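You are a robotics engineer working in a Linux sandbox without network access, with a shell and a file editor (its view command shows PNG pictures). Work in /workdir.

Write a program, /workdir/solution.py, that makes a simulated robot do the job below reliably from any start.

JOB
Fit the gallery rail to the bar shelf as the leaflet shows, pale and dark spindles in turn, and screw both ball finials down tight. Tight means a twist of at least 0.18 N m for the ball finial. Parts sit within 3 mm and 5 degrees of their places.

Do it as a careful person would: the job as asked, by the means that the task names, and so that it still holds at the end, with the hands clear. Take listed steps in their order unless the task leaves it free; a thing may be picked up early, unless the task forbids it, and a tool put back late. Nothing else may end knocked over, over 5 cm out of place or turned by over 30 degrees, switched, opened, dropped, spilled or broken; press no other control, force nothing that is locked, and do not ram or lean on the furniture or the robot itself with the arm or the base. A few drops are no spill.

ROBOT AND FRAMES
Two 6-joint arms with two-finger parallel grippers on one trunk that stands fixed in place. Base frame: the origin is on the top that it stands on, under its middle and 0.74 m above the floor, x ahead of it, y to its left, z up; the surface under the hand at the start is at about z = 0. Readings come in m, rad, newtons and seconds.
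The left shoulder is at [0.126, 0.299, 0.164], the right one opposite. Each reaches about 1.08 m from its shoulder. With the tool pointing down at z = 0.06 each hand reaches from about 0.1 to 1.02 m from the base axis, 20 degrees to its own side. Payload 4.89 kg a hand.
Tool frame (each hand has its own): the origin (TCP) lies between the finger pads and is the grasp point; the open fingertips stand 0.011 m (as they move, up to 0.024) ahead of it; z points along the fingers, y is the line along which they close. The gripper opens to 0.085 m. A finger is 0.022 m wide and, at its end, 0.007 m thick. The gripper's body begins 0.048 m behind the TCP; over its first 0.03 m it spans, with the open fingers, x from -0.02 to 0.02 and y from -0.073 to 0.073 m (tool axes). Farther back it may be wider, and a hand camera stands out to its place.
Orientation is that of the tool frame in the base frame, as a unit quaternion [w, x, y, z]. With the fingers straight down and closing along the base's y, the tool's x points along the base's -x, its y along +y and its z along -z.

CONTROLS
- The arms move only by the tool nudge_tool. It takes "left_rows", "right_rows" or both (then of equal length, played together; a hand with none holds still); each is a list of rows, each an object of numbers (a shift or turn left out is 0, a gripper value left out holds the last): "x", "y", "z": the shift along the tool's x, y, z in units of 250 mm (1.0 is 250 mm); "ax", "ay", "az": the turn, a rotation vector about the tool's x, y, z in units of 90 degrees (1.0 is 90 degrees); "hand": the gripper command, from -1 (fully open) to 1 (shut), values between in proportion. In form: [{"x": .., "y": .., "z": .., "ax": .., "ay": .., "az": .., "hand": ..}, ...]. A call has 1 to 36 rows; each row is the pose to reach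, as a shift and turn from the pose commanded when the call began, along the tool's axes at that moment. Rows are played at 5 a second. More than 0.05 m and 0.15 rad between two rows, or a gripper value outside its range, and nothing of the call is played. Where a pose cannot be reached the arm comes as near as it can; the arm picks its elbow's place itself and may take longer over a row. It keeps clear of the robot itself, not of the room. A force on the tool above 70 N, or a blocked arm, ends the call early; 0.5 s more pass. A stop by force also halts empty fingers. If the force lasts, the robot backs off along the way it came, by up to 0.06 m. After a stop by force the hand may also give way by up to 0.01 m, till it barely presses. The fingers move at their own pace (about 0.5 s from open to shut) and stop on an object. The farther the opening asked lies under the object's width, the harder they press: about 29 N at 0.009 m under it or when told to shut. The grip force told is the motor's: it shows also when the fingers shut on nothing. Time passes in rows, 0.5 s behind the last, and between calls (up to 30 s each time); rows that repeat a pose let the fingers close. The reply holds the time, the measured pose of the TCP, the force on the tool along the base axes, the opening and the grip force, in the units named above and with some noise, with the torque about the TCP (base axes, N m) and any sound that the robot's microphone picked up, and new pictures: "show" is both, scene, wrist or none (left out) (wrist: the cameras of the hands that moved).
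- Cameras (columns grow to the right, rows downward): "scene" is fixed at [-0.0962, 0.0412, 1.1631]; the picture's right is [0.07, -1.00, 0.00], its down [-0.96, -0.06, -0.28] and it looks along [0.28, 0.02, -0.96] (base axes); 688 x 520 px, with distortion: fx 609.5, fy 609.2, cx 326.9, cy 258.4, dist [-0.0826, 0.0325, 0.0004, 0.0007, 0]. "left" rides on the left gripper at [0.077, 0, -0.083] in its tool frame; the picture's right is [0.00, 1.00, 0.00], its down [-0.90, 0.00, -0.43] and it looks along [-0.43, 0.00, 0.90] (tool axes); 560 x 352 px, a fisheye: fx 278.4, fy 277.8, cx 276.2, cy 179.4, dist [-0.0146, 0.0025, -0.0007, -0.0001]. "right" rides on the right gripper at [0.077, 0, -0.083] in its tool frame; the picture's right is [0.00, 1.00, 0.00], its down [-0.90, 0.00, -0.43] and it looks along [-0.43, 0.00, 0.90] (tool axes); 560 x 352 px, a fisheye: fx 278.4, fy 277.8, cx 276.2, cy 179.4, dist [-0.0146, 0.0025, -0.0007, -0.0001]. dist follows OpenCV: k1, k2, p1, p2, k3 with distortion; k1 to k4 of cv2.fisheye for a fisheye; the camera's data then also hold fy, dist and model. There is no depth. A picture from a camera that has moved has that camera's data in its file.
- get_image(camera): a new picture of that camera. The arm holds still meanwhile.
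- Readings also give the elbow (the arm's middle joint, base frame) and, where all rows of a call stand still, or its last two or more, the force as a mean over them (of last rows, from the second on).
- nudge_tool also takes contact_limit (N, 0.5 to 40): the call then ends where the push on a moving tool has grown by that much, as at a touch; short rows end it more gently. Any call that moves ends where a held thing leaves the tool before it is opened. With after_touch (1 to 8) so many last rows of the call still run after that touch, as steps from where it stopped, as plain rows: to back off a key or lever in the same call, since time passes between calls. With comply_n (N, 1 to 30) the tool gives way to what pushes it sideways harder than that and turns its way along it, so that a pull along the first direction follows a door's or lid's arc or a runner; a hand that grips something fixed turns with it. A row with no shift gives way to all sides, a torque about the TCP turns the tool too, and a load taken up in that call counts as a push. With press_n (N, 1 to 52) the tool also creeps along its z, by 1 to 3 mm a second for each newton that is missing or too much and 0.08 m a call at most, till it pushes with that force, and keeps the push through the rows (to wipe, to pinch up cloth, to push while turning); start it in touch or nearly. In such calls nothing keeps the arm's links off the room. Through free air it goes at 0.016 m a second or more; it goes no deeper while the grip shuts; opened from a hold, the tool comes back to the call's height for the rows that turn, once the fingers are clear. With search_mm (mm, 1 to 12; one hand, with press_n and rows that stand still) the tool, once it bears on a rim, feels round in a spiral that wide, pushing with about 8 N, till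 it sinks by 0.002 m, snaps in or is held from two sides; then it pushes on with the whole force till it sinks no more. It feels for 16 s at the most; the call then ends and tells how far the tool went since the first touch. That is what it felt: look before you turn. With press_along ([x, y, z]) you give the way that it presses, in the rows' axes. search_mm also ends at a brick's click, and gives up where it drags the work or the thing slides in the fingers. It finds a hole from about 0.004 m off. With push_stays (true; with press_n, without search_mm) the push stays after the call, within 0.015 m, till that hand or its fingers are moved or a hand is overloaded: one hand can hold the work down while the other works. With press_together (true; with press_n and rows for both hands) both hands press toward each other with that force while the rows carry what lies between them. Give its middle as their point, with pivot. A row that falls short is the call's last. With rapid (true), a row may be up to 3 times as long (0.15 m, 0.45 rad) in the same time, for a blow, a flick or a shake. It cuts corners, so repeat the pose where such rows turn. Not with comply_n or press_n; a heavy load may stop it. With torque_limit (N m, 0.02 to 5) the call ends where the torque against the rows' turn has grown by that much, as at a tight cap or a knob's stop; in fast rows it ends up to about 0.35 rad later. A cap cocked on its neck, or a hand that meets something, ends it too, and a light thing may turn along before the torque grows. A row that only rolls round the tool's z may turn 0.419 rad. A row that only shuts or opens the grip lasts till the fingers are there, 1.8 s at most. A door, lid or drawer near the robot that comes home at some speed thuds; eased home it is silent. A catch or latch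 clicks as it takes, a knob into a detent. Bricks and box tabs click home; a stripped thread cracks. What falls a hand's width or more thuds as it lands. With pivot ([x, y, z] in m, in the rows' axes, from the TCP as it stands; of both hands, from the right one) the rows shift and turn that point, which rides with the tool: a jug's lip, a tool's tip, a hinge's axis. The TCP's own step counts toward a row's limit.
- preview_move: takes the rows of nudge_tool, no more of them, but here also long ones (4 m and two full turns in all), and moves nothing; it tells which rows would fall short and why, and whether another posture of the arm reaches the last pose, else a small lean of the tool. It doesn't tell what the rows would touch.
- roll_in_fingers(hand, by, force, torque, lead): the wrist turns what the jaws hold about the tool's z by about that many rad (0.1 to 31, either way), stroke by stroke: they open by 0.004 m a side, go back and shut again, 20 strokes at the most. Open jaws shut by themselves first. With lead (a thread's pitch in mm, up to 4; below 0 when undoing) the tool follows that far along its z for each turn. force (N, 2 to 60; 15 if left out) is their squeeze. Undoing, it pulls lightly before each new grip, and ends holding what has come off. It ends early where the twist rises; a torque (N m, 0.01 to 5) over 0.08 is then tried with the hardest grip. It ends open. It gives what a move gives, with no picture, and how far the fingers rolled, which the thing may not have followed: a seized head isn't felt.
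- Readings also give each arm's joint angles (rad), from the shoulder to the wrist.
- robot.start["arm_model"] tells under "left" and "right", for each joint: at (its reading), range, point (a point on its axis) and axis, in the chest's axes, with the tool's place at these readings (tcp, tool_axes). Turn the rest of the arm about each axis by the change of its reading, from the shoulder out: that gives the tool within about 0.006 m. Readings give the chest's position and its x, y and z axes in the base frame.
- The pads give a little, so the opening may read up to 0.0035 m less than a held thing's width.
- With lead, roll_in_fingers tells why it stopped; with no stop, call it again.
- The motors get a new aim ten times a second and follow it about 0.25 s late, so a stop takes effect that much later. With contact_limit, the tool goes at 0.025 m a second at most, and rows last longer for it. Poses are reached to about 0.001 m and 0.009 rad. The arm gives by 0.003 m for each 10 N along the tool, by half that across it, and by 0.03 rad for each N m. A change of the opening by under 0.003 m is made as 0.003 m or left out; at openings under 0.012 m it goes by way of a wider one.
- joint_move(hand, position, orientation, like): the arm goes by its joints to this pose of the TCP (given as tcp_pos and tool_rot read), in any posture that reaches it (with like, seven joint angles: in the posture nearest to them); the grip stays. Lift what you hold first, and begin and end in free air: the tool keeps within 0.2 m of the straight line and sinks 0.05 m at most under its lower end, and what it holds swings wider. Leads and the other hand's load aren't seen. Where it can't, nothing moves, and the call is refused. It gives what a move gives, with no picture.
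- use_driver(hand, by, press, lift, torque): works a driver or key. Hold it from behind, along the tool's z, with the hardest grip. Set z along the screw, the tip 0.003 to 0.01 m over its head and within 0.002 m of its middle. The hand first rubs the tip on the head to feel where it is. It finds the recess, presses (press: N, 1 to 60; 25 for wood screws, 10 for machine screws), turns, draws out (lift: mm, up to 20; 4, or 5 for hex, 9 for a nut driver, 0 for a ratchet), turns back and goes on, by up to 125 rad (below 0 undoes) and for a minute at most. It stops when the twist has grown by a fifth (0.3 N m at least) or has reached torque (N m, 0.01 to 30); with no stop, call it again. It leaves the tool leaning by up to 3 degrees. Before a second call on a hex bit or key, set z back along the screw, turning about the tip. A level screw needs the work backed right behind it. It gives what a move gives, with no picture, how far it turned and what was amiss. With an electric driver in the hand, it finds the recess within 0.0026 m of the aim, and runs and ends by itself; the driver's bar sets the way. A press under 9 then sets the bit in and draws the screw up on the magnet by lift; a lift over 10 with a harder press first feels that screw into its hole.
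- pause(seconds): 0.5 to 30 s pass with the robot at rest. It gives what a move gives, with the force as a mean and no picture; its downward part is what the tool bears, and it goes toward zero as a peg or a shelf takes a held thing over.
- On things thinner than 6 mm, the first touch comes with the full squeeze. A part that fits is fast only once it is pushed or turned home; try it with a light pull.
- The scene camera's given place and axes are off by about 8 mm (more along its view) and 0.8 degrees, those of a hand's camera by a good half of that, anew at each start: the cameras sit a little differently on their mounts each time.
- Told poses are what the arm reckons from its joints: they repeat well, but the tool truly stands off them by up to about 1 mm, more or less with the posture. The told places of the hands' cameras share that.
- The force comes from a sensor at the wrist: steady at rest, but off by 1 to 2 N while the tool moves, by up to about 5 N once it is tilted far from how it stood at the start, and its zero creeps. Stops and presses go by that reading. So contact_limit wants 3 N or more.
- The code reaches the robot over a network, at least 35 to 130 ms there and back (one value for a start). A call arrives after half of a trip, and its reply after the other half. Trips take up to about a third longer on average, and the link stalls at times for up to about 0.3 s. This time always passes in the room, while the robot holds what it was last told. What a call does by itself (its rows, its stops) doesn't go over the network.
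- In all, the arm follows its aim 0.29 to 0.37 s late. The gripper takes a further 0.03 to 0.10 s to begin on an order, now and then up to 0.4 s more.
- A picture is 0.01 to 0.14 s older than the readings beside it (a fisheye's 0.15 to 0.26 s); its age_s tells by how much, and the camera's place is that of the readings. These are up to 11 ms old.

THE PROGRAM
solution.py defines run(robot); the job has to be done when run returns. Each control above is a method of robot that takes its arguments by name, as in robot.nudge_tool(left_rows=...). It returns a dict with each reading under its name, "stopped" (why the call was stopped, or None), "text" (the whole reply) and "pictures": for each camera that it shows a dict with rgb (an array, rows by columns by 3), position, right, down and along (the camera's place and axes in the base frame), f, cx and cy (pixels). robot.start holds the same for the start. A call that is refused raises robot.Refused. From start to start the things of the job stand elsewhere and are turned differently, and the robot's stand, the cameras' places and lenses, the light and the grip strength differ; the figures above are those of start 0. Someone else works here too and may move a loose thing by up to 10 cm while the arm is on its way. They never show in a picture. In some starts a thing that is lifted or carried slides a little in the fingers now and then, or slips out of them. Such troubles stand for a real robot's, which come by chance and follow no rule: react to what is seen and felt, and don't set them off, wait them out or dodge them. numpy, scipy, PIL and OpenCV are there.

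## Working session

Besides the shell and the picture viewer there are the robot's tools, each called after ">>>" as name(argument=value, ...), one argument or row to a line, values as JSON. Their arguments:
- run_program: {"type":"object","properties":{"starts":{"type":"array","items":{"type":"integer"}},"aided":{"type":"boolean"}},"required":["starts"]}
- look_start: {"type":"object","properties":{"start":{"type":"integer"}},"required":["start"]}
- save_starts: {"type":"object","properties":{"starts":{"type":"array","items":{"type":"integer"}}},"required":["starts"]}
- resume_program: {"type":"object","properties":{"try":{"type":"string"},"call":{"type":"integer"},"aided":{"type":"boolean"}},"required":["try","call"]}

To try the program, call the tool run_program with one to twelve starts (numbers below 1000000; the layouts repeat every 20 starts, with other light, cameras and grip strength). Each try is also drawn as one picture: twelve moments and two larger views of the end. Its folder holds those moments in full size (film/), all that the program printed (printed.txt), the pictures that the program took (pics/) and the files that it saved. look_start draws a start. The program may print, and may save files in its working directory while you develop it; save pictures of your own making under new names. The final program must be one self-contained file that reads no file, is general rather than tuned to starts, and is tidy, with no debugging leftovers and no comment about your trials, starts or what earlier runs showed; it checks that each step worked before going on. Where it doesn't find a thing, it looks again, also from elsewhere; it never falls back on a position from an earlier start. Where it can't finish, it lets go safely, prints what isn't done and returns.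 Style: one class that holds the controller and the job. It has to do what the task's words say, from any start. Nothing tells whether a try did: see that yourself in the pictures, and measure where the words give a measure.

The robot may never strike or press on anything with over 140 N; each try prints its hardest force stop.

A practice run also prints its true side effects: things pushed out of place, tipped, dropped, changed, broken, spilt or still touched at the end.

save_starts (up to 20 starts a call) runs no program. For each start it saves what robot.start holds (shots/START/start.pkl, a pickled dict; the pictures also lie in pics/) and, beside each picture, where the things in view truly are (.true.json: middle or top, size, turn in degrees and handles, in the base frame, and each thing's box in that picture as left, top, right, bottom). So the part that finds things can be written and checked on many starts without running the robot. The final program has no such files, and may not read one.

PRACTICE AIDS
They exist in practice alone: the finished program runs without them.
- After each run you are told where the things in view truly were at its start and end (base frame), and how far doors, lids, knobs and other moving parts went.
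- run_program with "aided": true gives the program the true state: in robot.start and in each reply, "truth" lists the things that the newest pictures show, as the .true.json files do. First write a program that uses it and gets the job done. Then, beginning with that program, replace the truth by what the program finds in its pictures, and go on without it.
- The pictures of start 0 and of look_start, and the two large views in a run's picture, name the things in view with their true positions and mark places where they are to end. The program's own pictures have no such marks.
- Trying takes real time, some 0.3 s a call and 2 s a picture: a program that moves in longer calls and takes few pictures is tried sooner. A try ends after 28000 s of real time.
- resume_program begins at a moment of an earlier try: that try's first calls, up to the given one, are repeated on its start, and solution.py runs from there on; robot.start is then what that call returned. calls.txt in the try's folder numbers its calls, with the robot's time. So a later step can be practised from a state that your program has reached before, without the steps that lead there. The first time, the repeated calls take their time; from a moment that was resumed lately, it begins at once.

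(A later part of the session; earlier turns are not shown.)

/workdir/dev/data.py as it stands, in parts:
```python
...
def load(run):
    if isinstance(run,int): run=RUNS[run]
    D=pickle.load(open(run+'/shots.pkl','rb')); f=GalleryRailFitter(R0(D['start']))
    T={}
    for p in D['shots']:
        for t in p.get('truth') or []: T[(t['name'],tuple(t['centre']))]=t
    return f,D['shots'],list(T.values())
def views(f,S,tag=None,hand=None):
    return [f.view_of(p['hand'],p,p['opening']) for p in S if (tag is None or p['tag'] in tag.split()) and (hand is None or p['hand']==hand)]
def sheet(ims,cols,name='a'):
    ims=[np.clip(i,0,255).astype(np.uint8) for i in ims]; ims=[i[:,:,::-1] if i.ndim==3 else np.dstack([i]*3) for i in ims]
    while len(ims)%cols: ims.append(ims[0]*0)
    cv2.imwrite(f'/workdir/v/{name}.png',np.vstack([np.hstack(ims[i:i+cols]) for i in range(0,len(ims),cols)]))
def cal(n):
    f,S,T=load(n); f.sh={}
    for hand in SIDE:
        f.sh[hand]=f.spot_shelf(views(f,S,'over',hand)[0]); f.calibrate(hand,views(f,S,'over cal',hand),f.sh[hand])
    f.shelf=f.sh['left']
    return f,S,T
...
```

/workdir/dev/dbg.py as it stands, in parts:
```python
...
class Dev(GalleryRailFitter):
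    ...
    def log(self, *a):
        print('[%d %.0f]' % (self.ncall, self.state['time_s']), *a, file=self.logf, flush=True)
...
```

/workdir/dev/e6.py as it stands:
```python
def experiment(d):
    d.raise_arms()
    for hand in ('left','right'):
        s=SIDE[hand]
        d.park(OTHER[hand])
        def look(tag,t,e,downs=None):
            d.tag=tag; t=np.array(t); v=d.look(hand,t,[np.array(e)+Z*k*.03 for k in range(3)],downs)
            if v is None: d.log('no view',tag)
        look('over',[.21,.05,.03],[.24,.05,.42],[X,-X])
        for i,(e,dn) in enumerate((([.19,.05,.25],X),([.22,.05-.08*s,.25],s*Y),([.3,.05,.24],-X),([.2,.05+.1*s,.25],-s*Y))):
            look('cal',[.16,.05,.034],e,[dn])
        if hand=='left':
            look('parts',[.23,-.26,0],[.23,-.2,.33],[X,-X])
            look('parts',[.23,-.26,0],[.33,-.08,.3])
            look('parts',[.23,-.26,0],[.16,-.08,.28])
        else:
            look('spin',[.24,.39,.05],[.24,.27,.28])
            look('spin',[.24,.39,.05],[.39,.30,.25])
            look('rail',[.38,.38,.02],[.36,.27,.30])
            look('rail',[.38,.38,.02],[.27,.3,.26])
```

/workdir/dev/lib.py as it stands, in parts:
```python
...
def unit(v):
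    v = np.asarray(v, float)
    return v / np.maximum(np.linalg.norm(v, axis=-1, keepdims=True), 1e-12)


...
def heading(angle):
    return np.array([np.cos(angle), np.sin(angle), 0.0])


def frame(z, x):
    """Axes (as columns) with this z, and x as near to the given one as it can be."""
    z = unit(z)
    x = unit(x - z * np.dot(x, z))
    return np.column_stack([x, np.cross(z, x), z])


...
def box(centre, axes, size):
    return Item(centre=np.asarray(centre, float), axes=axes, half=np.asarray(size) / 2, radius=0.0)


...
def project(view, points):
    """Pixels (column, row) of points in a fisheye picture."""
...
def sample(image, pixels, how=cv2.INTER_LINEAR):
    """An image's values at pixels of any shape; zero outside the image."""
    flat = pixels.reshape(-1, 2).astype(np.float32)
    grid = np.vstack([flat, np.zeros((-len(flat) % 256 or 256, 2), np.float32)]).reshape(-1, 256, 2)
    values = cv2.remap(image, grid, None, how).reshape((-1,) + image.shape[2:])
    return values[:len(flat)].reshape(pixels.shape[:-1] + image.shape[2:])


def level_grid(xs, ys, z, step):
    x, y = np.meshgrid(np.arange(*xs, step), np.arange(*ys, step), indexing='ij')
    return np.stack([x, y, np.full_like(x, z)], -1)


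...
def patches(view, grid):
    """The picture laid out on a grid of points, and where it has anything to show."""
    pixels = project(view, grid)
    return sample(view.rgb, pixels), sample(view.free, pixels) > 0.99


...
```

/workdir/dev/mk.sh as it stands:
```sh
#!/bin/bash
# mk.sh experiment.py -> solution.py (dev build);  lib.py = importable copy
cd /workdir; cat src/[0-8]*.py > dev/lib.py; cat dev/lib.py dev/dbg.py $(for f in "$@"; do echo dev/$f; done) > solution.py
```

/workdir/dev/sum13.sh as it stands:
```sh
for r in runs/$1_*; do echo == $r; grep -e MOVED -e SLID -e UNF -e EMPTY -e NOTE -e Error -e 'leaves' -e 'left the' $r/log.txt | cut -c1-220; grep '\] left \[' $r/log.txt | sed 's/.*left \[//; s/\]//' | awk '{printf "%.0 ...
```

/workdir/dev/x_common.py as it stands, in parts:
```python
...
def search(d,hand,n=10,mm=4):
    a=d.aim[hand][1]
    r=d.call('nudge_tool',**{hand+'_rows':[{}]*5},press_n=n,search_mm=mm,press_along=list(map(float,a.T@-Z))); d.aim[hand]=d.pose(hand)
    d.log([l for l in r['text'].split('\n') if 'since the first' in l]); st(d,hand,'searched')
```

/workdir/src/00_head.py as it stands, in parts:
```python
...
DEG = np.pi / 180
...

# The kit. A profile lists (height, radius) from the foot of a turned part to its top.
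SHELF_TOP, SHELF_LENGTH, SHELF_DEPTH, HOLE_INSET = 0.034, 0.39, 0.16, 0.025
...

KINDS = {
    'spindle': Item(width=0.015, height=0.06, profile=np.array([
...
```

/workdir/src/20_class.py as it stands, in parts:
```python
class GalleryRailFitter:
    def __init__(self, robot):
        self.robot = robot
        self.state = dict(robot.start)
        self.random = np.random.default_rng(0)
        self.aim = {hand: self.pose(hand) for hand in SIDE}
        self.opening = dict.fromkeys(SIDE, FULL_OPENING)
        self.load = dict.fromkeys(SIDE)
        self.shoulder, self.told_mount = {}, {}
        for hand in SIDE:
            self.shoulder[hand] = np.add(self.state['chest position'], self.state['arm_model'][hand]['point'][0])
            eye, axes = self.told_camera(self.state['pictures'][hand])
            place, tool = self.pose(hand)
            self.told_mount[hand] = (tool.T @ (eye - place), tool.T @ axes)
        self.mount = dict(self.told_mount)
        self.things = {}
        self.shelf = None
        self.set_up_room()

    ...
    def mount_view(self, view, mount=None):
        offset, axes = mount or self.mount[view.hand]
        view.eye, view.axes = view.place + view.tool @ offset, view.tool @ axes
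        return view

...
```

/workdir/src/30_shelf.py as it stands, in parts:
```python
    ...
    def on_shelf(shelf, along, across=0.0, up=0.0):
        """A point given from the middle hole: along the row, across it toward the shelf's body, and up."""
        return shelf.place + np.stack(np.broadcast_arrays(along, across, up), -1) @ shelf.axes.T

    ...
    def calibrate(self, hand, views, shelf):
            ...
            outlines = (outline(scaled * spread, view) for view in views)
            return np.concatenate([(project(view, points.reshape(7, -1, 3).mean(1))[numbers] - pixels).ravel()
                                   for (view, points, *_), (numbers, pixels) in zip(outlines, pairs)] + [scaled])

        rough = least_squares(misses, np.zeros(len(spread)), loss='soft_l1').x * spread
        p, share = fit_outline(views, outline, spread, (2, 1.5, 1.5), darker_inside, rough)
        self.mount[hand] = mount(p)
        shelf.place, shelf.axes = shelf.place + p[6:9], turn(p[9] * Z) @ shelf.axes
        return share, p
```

```bash
cd /workdir; sh dev/sum13.sh 020
```

```text
== runs/020_start401
[68 122] STOPPED nudge_tool stopped in row 3 (right hand): the held thing left the tool; the commanded pose is now the measured one
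[69 122] EMPTY
[74 130] MOVED lifted dark spindle [0.29, 0.379, 0.053] -88.0 25 was [[0.3, 0.44, 0.053]]
[74 130] SLID lifted world [ 1.9086 -1.2041 -0.0913] tool [-2.0818 -0.0889 -0.8713] tilt 0 w 0.0145 lean 25.0
1 0 0 1 1 9 1 
== runs/020_start402
[51 98] SLID over world [-1.1389 -0.5395 -1.8119] tool [0.3038 0.4153 2.1463] tilt 4 w 0.0145 lean 25.0
0 -0 -0 9 -1 -0 0 10 10 
== runs/020_start403
[61 115] SLID over world [ 0.5784  0.2517 -2.4994] tool [-0.5226 -0.368   2.4972] tilt 0 w 0.0144 lean 0.0
1 1 1 1 9 -1 11 1 11 0 
== runs/020_start405
1 1 1 1 1 1 1 
== runs/020_start406
[51 116] MOVED lifted pale spindle [0.198, -0.091, 0.043] -125.0 92 was [[0.2, 0.393, 0.053]]
TypeError: cannot unpack non-iterable NoneType object
0 8 -1 10 8 
== runs/020_start408
[32 79] SLID over world [ 0.0992  0.411  -1.9989] tool [-0.1055  0.4274  1.9952] tilt 0 w 0.0143 lean 0.0
[82 167] SLID over world [ 0.4809 -1.0216  0.5959] tool [ 1.0326 -0.7293 -0.1783] tilt 3 w 0.0143 lean 25.0
9 -1 -0 -1 -1 -0 -0 9 -2 
== runs/020_start410
8 -1 9 0 10 -0 10 -0 9 0 9 -0 9 -0 
== runs/020_start413
[30 75] MOVED lifted pale spindle [0.083, 0.184, 0.009] 69.0 92 was [[0.24, 0.44, 0.053]]
8 -1 9 -1 8 -1 9 -1 9 -1 8 -1 8 -1 
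```

```bash
cd /workdir
sed -n 2,12p runs/020_start413/log.txt | cut -c1-200; echo; sed -n '/SLID/,+8p' runs/020_start402/log.txt | cut -c1-200; tail -6 runs/020_start402/log.txt | cut -c1-200; echo; grep -A8 '^\[4[0-9]' runs/020_start406/log.txt | head -8 | cut -c1-200
```

```text
[17 41] gripped pos [240.5 290.3  80. ] F [0.1 0.  0.6] M [-0.01  0.01  0.02] w 0.0144 gf 41.4
[18 42] lifted pos [240.4 290.4 119.5] F [ 0.2  0.  -0.5] M [0.01 0.03 0.  ] w 0.0144 gf 40.9
[22 48] STOPPED nudge_tool stopped in row 11 (right hand): the force on the tool changed by as much as was asked; the commanded pose now lies on the row's line, as far along as the tool got
[22 48] left [0.3353 0.1533 7.9435]
[23 65] ['the right tool went since the first touch: [-0.0007, -0.0047, -0.0005]']
[23 65] searched pos [176.  165.1  92.3] F [-1.2  1.7  6.8] M [-0.04  0.03  0.02] w 0.0144 gf 40.7
[23 65] left [-0.4647 -4.2467 -1.1565]
[28 74] gripped pos [240.4 339.9  79.6] F [-0.3  0.2  0.6] M [-0.03 -0.04  0.02] w 0.0144 gf 40.9
[29 75] lifted pos [240.4 339.6 119.2] F [ 0.2  0.2 -0.6] M [-0.02  0.02  0.01] w 0.0144 gf 40.9
[30 75] MOVED lifted pale spindle [0.083, 0.184, 0.009] 69.0 92 was [[0.24, 0.44, 0.053]]
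[33 80] STOPPED nudge_tool stopped in row 10 (right hand): the force on the tool changed by as much as was asked; the commanded pose now lies on the row's line, as far along as the tool got

[51 98] SLID over world [-1.1389 -0.5395 -1.8119] tool [0.3038 0.4153 2.1463] tilt 4 w 0.0145 lean 25.0
[52 100] STOPPED nudge_tool stopped in row 10 (right hand): the force on the tool changed by as much as was asked; the commanded pose now lies on the row's line, as far along as the tool got
[52 100] left [ 0.1671 -0.0916  9.1214]
[53 116] STOPPED nudge_tool stopped in row 5 (right hand): it sank and bears again, or is held from two sides; the commanded pose is now the measured one
[53 116] ['the right tool went since the first touch: [0.0037, 0.0036, -0.0099]']
[53 116] searched pos [128.6 -71.1  92.6] F [ 0.4  0.2 -0.1] M [ 0.    0.01 -0.03] w 0.0145 gf 28.7
[53 116] left [ 3.7671  3.6084 -0.8786]
[58 125] gripped pos [263.1 349.   80.5] F [ 0.3 -0.3  0.7] M [ 0.02  0.04 -0.01] w 0.0145 gf 28.8
[59 126] lifted pos [262.8 348.7 120.3] F [0.  0.1 0. ] M [ 0.01  0.02 -0.01] w 0.0145 gf 28.7
[83 169] STOPPED nudge_tool stopped in row 10 (right hand): the force on the tool changed by as much as was asked; the commanded pose now lies on the row's line, as far along as the tool got
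[83 169] left [ 0.6345 -0.3733 10.1421]
[84 186] ['the right tool went since the first touch: [0.0001, -0.0002, -0.0006]']
[84 186] searched pos [125.1 -33.  101.5] F [1.9 1.  9. ] M [-0.05  0.04 -0.06] w 0.0145 gf 28.2
[84 186] left [ 0.9345 -0.2733  9.5421]
[86 189] real 232.2521414756775

[43 86] STOPPED nudge_tool stopped in row 10 (right hand): the force on the tool changed by as much as was asked; the commanded pose now lies on the row's line, as far along as the tool got
[43 86] left [-0.1611  0.0993  9.6558]
[44 104] ['the right tool went since the first touch: [0.0, 0.0, -0.0014]']
[44 104] searched pos [155.1 -57.7 101.8] F [ 0.6 -0.9 10.5] M [-0.05 -0.06  0.02] w 0.0144 gf 30.9
[44 104] left [0.1389 0.0993 7.9558]
[49 114] gripped pos [200.  392.8  80.3] F [-0.2 -0.7 -0.1] M [ 0.1  -0.01  0.01] w 0.0144 gf 30.7
[50 116] lifted pos [199.8 392.4 120. ] F [-0.6 -0.2 -0.2] M [ 0.05 -0.09  0.  ] w 0.0144 gf 30.2
[51 116] MOVED lifted pale spindle [0.198, -0.091, 0.043] -125.0 92 was [[0.2, 0.393, 0.053]]
```

```bash
cd /workdir/dev; cat > t.py <<'E'
from data import *
ims=[]
for r,idx in (('020_start413',(0,1,2)),('020_start402',(4,5,6,7,12,13)),('020_start406',(4,5)),('020_start408',(13,))):
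    f,S,T=load('/workdir/runs/'+r); S=[p for p in S if p['tag'] in('lifted','over') and p['opening']<.03]
    ims+=[cv2.resize(S[i]['rgb'][112:352,156:396],None,fx=1.5,fy=1.5,interpolation=cv2.INTER_CUBIC) for i in idx]
sheet(ims,4)
E
python t.py
```

```text
(no output)
```

View /workdir/v/a.png

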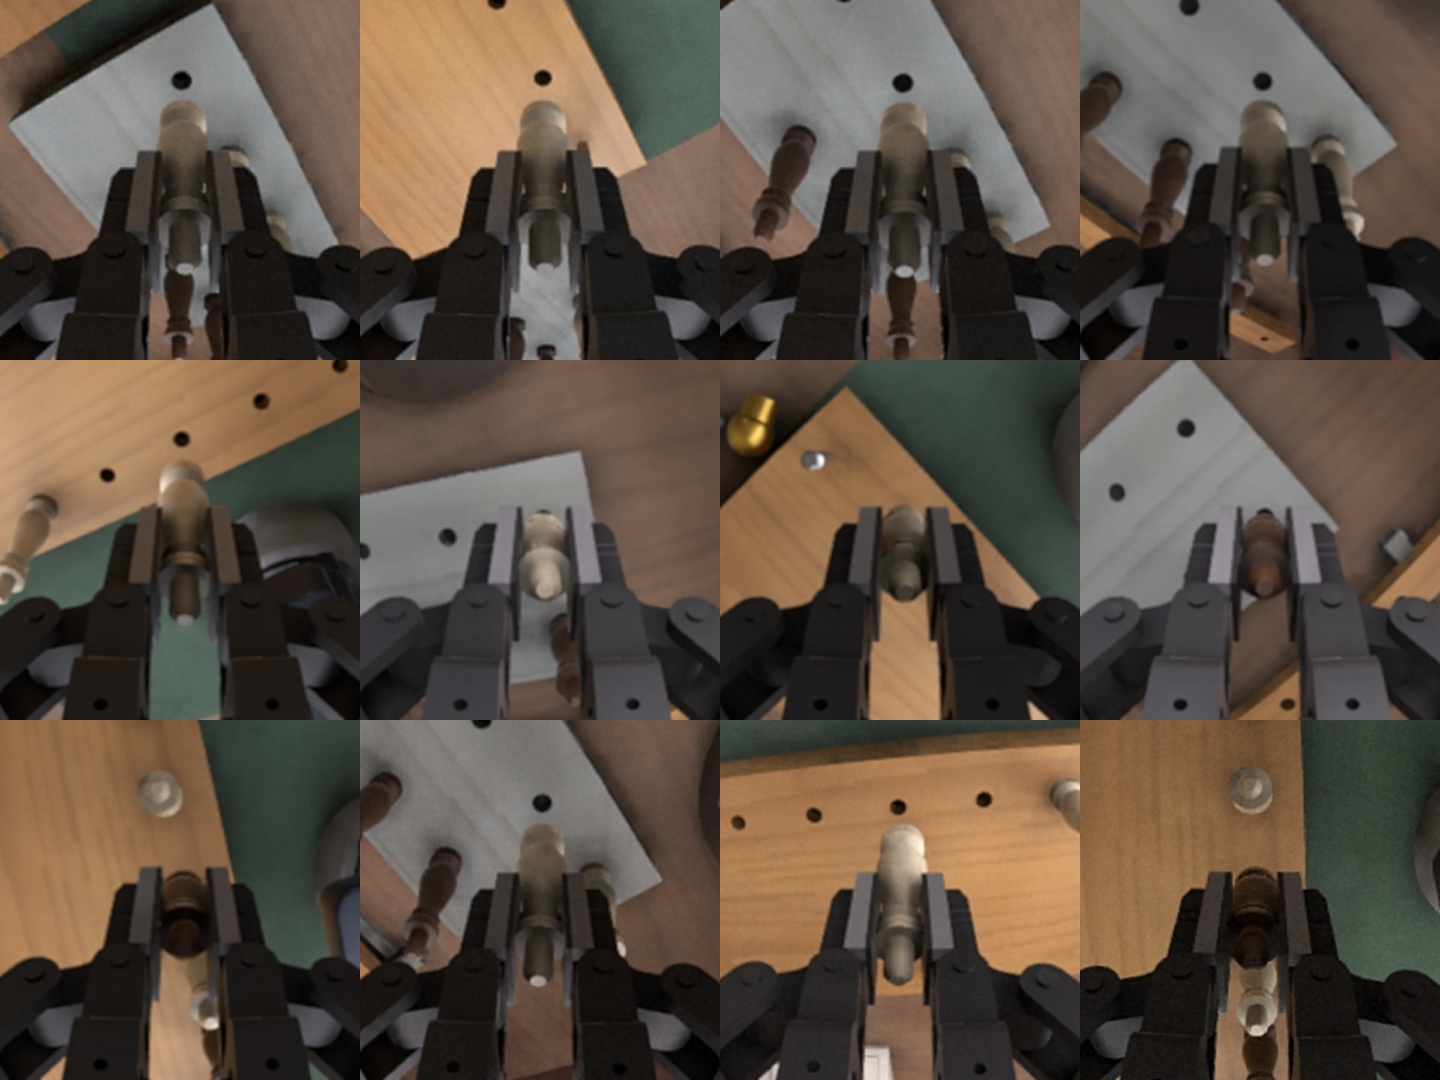

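```bash
cd /workdir; python - <<'E'
s=open('src/00_head.py').read()
s=s[:s.index("KINDS = {")]
s=s.replace("# The kit. A profile lists (height, radius) from the foot of a turned part to its top.","# The kit.")
s+='''
# Turned parts: cylinders as (from, to, radius) up from the foot, balls as (height, radius).
SPINDLE = dict(length=0.083, width=0.0145, balls=[], cylinders=np.array([
    (0, 83, 3.7), (10, 16, 8.5), (10, 70, 5.6), (21, 47, 7), (25, 39, 8.7), (61, 70, 7)]) / 1000)
KINDS = {
    'pale': Item(name='pale spindle', material='pale', **SPINDLE),
    'dark': Item(name='dark spindle', material='dark', **SPINDLE),
    'post': Item(name='end post', material='wood', length=0.06, width=0.022, balls=[], cylinders=np.array([
        (0, 14, 11), (0, 60, 10), (46, 60, 11)]) / 1000),
    'finial': Item(name='ball finial', material='brass', length=0.034, width=0.026, balls=[(0.021, 0.013)],
                   cylinders=np.array([(0, 14, 9.5)]) / 1000),
}

# Colours as log(red / green), log(green / blue) and log(green), less those of the shelf's wood:
# material, mean, spread, and how closely the first two go together.
COLOURS = [
    ('table', (-0.035, -0.19, -0.5), (0.025, 0.035, 0.45), 0.5),
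    ('wood', (0.03, 0.0, -0.25), (0.035, 0.06, 0.5), 0.8),
    ('pale', (-0.15, -0.2, -0.45), (0.025, 0.035, 0.4), 0.7),
    ('dark', (0.02, -0.19, -1.45), (0.07, 0.07, 0.3), 0.7),
    ('grey', (-0.275, -0.37, -0.1), (0.025, 0.03, 0.45), 0.4),
    ('black', (-0.27, -0.39, -1.4), (0.05, 0.06, 0.4), 0.4),
    ('mat', (-0.475, -0.26, -0.5), (0.04, 0.04, 0.5), 0.0),
    ('cloth', (-0.085, 0.47, -0.1), (0.018, 0.13, 0.35), 0.4),
    ('brass', (0.02, 0.45, -0.5), (0.045, 0.13, 0.4), 0.5),
    ('brass', (-0.14, 0.2, 0.3), (0.06, 0.11, 0.25), 0.85),
]
'''
open('src/00_head.py','w').write(s)
s=open('src/30_shelf.py').read()
s=s.replace("        return share, p\n","""        between = self.on_shelf(shelf, *np.mgrid[-0.15:0.151:0.01, 0.015:0.061:0.015])
        colours = [rgb[seen] for rgb, seen in (patches(self.mount_view(view), between) for view in views)]
        self.wood[hand] = np.median(np.vstack(colours), 0)
        return share, p
""")
open('src/30_shelf.py','w').write(s)
s=open('src/20_class.py').read()
s=s.replace("        self.things = {}\n","        self.wood, self.things = {}, {}\n")
open('src/20_class.py','w').write(s)
E
cat > src/14_parts.py <<'E'


def materials(rgb, wood):
    """For each material, how likely each pixel is to show it."""
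    smooth = cv2.GaussianBlur(rgb, (0, 0), 0.6) + 6
    red, green, blue = np.moveaxis(np.log(smooth / (wood + 6).astype(np.float32)), -1, 0)
    grain = (1.2 / smooth[..., 1]) ** 2
    odds = {'other': np.full_like(green, 1.0)}
    for name, mean, spread, together in COLOURS:
        a, b, c = red - green - mean[0], green - blue - mean[1], green - mean[2]
        aa, bb, ab = spread[0] ** 2 + grain, spread[1] ** 2 + grain, together * spread[0] * spread[1]
        size = aa * bb - ab ** 2
        far = (a * a * bb - 2 * a * b * ab + b * b * aa) / size + (c / spread[2]) ** 2
        odds[name] = odds.get(name, 0) + (1 + far / 8) ** -5.5 / (np.sqrt(size) * spread[2])
    total = sum(odds.values())
    return {name: value / total for name, value in odds.items()}


def inside_turned(kind, eye, sight, middles, axes):
    """How far each line of sight passes inside the outline of a turned part, for rows of its middles and axes."""
    to, axes, sight = (np.float32(v) for v in (middles - axes * kind.length / 2 - eye, axes, sight))
    cosine, reach = axes @ sight.T, to @ sight.T
    sine = np.sqrt(np.maximum(1 - cosine ** 2, 1e-5))
    along = (reach * cosine - (to * axes).sum(1)[:, None]) / sine
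    across = np.sqrt(np.maximum((to ** 2).sum(1)[:, None] - reach ** 2 - along ** 2, 0))
    inside = np.full_like(across, -1)
    for low, high, radius in kind.cylinders.tolist():
        cap = np.abs(cosine) * np.sqrt(np.maximum(radius ** 2 - across ** 2, 0))
        past = np.maximum(low * sine - along, along - high * sine)
        inside = np.maximum(inside, np.minimum(radius - across, cap - past))
    for height, radius in kind.balls:
        inside = np.maximum(inside, radius - np.hypot(across, along - height * sine))
    return inside


def inside_box(solid, eye, sight):
    """How far each line of sight passes inside the outline of a box."""
    start, sight = (eye - solid.centre) @ solid.axes, sight @ solid.axes
    moment = np.abs(np.cross(start, sight))
    size = np.abs(sight) * solid.half[[1, 2, 0]]
    other = np.abs(sight) * solid.half[[2, 0, 1]]
    span = other[:, [1, 2, 0]] * 0 + np.abs(sight[:, [2, 0, 1]]) * solid.half[[1, 2, 0]] + np.abs(sight[:, [1, 2, 0]]) * solid.half[[2, 0, 1]]
    return ((span - moment) / np.sqrt(np.maximum(1 - sight ** 2, 1e-6))).min(1) + solid.radius


def inside(thing, eye, sight):
    if hasattr(thing, 'kind'):
        return inside_turned(thing.kind, eye, sight, thing.middle[None], thing.axis[None])[0]
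    return inside_box(thing, eye, sight)


def lowest(kind, axes):
    """How far a turned part reaches below its middle, for rows of axes."""
    up, level = axes[:, 2:], np.hypot(axes[:, :1], axes[:, 1:2])
    drops = [radius * level - (height - kind.length / 2) * up for *ends, radius in kind.cylinders for height in ends]
    return np.max(drops + [radius - (height - kind.length / 2) * up for height, radius in kind.balls], 0)[:, 0]


def evidence(view, material, centre, radius, step, known):
    """Lines of sight round a point, this far apart, with how much each shows the material and how far it counts.

    Known things that are of the material themselves say nothing.
    """
    to = centre - view.eye
    offsets = level_grid((-radius, radius), (-radius, radius), 0, step).reshape(-1, 3)
    sight = unit(to + offsets[np.linalg.norm(offsets, axis=1) < radius] @ frame(to, view.axes[:, 0]).T)
    pixels = project(view, view.eye + sight)
    seen = sample(view.free, pixels) > 0.99
    sight, share = sight[seen], sample(view.shares[material], pixels[seen])
    counts = np.ones(len(sight), np.float32)
    for thing in known:
        counts[(inside(thing, view.eye, sight) > -0.0012) & ((share > 0.3) | (thing.material != material))] = 0
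    return Item(eye=view.eye, sight=sight, share=share, counts=counts, area=step ** 2)


def soft(depth, blur):
    return 0.5 + 0.5 * np.tanh(depth / blur)


def settle_turned(kind, samples, middle, axis, blurs, stiff=0.5):
    """Moves a turned part from a first guess till its outline covers what the pictures show of its material."""
    for blur in blurs:
        across = frame(axis, np.array([0.6, 0.7, 0.1]))[:, :2].T
        shifts = np.vstack([np.zeros(3), np.eye(3), np.zeros((2, 3))]) * 1e-4
        swings = np.vstack([np.zeros((4, 3)), across]) * 1e-4 / kind.length * 2
        normal, pull = np.eye(5) * stiff, np.zeros(5)
        for seen in samples:
            cover = soft(inside_turned(kind, seen.eye, seen.sight, middle + shifts, unit(axis + swings)), blur)
            slopes = (cover[1:] - cover[0]) * (10 * seen.counts * np.sqrt(seen.area) * 1000)
            normal += slopes @ slopes.T
            pull += slopes @ (seen.share - cover[0]) * np.sqrt(seen.area) * 1000
        step = np.clip(np.linalg.solve(normal, pull), -3, 3) / 1000
        middle, axis = middle + step[:3], unit(axis + step[3:] @ across / kind.length * 2)
    return middle, axis


def gain(kind, samples, middles, axes, blur):
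    """How well each of these poses explains the pictures: the area (m2) of the material covered, less the rest covered."""
    return sum(soft(inside_turned(kind, seen.eye, seen.sight, middles, axes), blur)
               @ ((2 * seen.share - 1) * seen.counts) * seen.area for seen in samples) / len(samples)


def fit_turned(kind, views, near, known, seeds=None):
    """The turned part of this kind that best explains the pictures round a point."""
    def gather(centre, radius, step):
        return [evidence(view, kind.material, centre, radius, step, known) for view in views]

    coarse = gather(near, kind.length * 0.75 + 0.012, kind.length / 28)
    if seeds is None:
        axes = np.array([Z, -Z] + [heading(yaw) * np.sin(tilt) + Z * np.cos(tilt) for tilt, count in
                                   ((30, 6), (60, 9), (90, 16), (120, 9), (150, 6))
                                   for tilt in [tilt * DEG] for yaw in np.arange(count) * 2 * np.pi / count])
        slides = np.array([-0.25, 0, 0.25]) * kind.length
        middles = (near + slides[:, None, None] * axes).reshape(-1, 3)
        axes = np.tile(axes, (3, 1))
        middles[:, 2] = np.maximum(middles[:, 2], lowest(kind, axes))
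    else:
        middles, axes = seeds
    tried = []
    for i in np.argsort(-gain(kind, coarse, middles, axes, 0.002)):
        if all(axes[i] @ axis < 0.85 for _, axis in tried) and len(tried) < 5:
            tried.append((middles[i], axes[i]))
    middles, axes = map(np.array, zip(*(settle_turned(kind, coarse, *pose, [0.003] * 4 + [0.0015] * 4) for pose in tried)))
    middles, axes = np.vstack([middles, middles]), np.vstack([axes, -axes])
    best = np.argmax(gain(kind, coarse, middles, axes, 0.001))
    fine = gather(middles[best], kind.length / 2 + 0.009, 0.0008)
    middle, axis = settle_turned(kind, fine, middles[best], axes[best], [0.001] * 3 + [0.0006] * 4)
    covers = [(inside_turned(kind, seen.eye, seen.sight, middle[None], axis[None])[0], seen) for seen in fine]
    filled = sum(seen.share[depth > 0.001] @ seen.counts[depth > 0.001] for depth, seen in covers)
    room = sum(seen.counts[depth > 0.001].sum() for depth, seen in covers)
    spilt = sum((seen.share * seen.counts)[(depth < -0.0015) & (depth > -0.005)].sum() for depth, seen in covers)
    return Item(kind=kind, material=kind.material, middle=middle, axis=axis, match=(filled - spilt) / (room + 100), room=room)
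E
cat > src/40_find.py <<'E'

    # ------------------------------------------------------------ finding the parts

    def read(self, view):
        view.shares = materials(view.rgb, self.wood[view.hand])
        return view

    def candidates(self, kind, views, centre, radius, known):
        """Points, best first, that all the views show in the kind's material."""
        grid = np.stack([level_grid((-radius, radius), (-radius, radius), z, 0.004)
                         for z in (0.011, 0.022, 0.035, 0.048, 0.06)]) + centre * [1, 1, 0]
        total, count, least = np.zeros((3,) + grid.shape[:-1])
        least += 1
        for view in views:
            pixels = project(view, grid)
            seen = sample(view.free, pixels) > 0.99
            share = sample(cv2.GaussianBlur(view.shares[kind.material], (0, 0), 0.8 / np.linalg.norm(centre - view.eye)), pixels)
            for thing in known:
                covered = inside(thing, view.eye, unit(grid.reshape(-1, 3) - view.eye)).reshape(share.shape) > -0.002
                seen &= ~covered
            total, count = total + share * seen, count + seen
        score = total / (count + 0.3) * (count >= 2)
        level, score = score.argmax(0), cv2.GaussianBlur(score.max(0), (0, 0), 1)
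        peaks = np.argwhere((score > 0.4) & (score == cv2.dilate(score, np.ones((7, 7)))))
        return [grid[level[i, j], i, j] for i, j in sorted(peaks, key=lambda at: -score[tuple(at)])]

    def detect(self, kind, views, centre, radius, known, count):
        """Up to so many parts of a kind within a square round a point."""
        found = []
        for near in self.candidates(kind, views, centre, radius, known)[:count + 6]:
            if len(found) < count and not any(np.linalg.norm(np.cross(near - part.middle, part.axis)) < 0.015
                       and abs((near - part.middle) @ part.axis) < kind.length / 2 for part in found):
                part = fit_turned(kind, views, near, known + found)
                self.tried.append(part)
                if part.match > 0.5:
                    found.append(part)
        return found
E
dev/mk.sh e6.py; cd dev; cat > t.py <<'E'
from data import *
import time,sys
for n in range(20):
    f,S,T=cal(n); V=[f.read(v) for v in views(f,S,'parts')]
    sh=box(f.on_shelf(f.shelf,0,.055,-.017),f.shelf.axes,[.39,.16,.034]); sh.material='wood'
    s='%d'%n; t0=time.time()
    for k in ('post','finial'):
        K=KINDS[k]; f.tried=[]; F=f.detect(K,V,np.array([.23,-.28,0]),.19,[sh] if k=='post' else [],2)
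        for t in [t for t in T if t['name']==K.name]:
            p=min(F,key=lambda p:np.linalg.norm(p.middle-t['centre']),default=None)
            if p is None: s+=' | none'; continue
            tilt=np.arccos(p.axis[2] if k=='finial' else abs(p.axis[2]))/DEG
            s+=' | %s %.1f %.1f %.1f t%d/%d m%.2f'%(k[0],*((p.middle-t['centre'])*1000),tilt,t['tilt'],p.match)
        s+=str([round(float(p.match),2) for p in f.tried if p.match<=.5])
    print(s,'%.1fs'%(time.time()-t0))
E
python t.py
```

```text
0 | p -0.2 -0.7 0.9 t0/0 m0.86 | p 0.3 -0.6 0.5 t0/0 m0.92[] | f 0.7 -0.7 1.3 t73/81 m0.86 | f 0.5 -0.1 0.2 t3/0 m0.87[] 0.3s
1 | p 0.7 0.8 0.4 t1/0 m0.92 | p -0.4 1.9 1.5 t0/0 m0.90[] | f 0.3 0.6 -0.5 t77/81 m0.90 | f -0.2 1.0 2.0 t69/81 m0.76[] 0.3s
2 | p -0.7 2.5 4.6 t87/90 m0.86 | p -0.9 1.4 2.1 t3/0 m0.90[] | f -0.1 1.3 1.0 t112/81 m0.81 | f -0.8 0.6 2.1 t16/0 m0.86[] 0.4s
3 | p 1.3 -1.0 1.8 t0/0 m0.88 | p 4.1 3.0 4.0 t25/20 m0.66[] | f 1.2 -0.6 1.3 t75/78 m0.85 | f 1.0 0.9 5.4 t64/81 m0.75[] 0.3s
4 | p 0.0 1.6 1.6 t5/0 m0.81 | p 0.6 0.5 2.1 t0/0 m0.92[] | f 0.7 0.7 0.5 t79/81 m0.90 | f 0.2 0.9 -0.1 t66/81 m0.87[] 0.3s
5 | p -0.1 -0.4 4.3 t82/90 m0.92 | p 0.3 1.8 -1.0 t85/86 m0.88[] | f 0.6 0.5 -0.1 t69/79 m0.90 | f 1.0 1.2 -1.1 t111/113 m0.80[] 0.3s
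6 | p 0.2 -0.5 2.0 t2/0 m0.93 | p 1.0 2.0 0.5 t88/87 m0.90[] | f 0.2 0.3 -1.4 t58/81 m0.85 | f 0.5 1.2 2.3 t118/81 m0.84[] 0.3s
7 | p 0.1 0.8 0.5 t89/90 m0.88 | p 0.5 0.1 0.3 t0/0 m0.92[] | f 0.8 -0.1 -0.3 t65/81 m0.89 | f 0.1 0.7 0.0 t78/80 m0.87[] 0.3s
8 | p -1.9 1.6 3.3 t83/90 m0.89 | p -0.6 -0.5 1.8 t0/0 m0.88[] | f -1.0 -1.0 -0.1 t8/0 m0.87 | f -0.8 -1.8 0.4 t79/81 m0.93[] 0.3s
9 | p 1.5 0.2 3.2 t0/0 m0.88 | p 0.4 -1.4 1.9 t1/0 m0.82[] | f 0.2 -0.9 1.6 t80/81 m0.91 | f -0.0 -0.6 1.4 t4/0 m0.91[] 0.3s
10 | p 0.5 0.7 1.0 t0/0 m0.91 | p 0.7 -0.3 -1.3 t0/0 m0.84[] | f 0.3 1.2 -0.3 t78/81 m0.89 | f 0.6 -0.4 0.0 t80/81 m0.93[] 0.3s
11 | p 0.3 -0.4 0.8 t0/0 m0.93 | p -0.0 -1.2 0.8 t0/0 m0.85[] | f -0.3 -0.8 -0.3 t122/117 m0.81 | f 0.6 -0.0 -0.1 t4/0 m0.89[] 0.3s
12 | p -1.0 -0.5 1.5 t0/0 m0.94 | p 0.1 0.2 3.1 t1/0 m0.91[] | f -1.2 -0.9 0.9 t87/90 m0.92 | f 0.1 -0.8 0.8 t113/113 m0.84[] 0.3s
13 | p 0.8 0.6 1.0 t2/0 m0.89 | p 1.4 -0.2 1.1 t1/0 m0.90[] | f 0.5 -0.1 -1.5 t68/78 m0.87 | f 0.0 0.6 1.9 t76/81 m0.79[] 0.3s
14 | p 0.5 1.7 4.3 t2/0 m0.89 | p 1.4 2.8 2.2 t85/90 m0.88[] | f 0.4 0.3 -1.1 t8/0 m0.90 | f 0.9 -0.5 -0.4 t79/81 m0.93[] 0.3s
15 | p 0.9 1.0 -1.9 t87/86 m0.89 | p 0.0 1.1 1.0 t86/90 m0.87[] | f 0.6 -0.4 -1.2 t8/0 m0.87 | f 0.8 -0.5 0.2 t2/0 m0.89[] 0.3s
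16 | p 0.7 -0.5 -0.3 t0/0 m0.92 | p -0.0 -1.6 2.2 t1/0 m0.85[] | f 0.5 -0.6 1.4 t70/81 m0.87 | f 0.6 -0.6 -0.1 t79/81 m0.89[] 0.3s
17 | p 0.8 0.4 1.2 t2/0 m0.92 | p -0.1 1.6 3.2 t89/90 m0.90[] | f -0.6 -0.4 5.6 t156/162 m0.73 | f 0.6 -0.3 3.2 t83/81 m0.72[] 0.4s
18 | p -1.4 -1.7 2.5 t88/90 m0.93 | p -0.1 -0.8 -1.0 t0/0 m0.93[] | f 0.3 -0.7 -0.1 t112/81 m0.85 | f -1.0 -1.5 0.3 t70/81 m0.84[] 0.3s
19 | p 0.1 1.3 1.5 t0/0 m0.92 | p -1.0 2.3 3.4 t89/90 m0.89[] | f -0.5 2.3 0.5 t69/80 m0.90 | f -0.4 0.2 -0.1 t118/81 m0.82[] 0.3s
```

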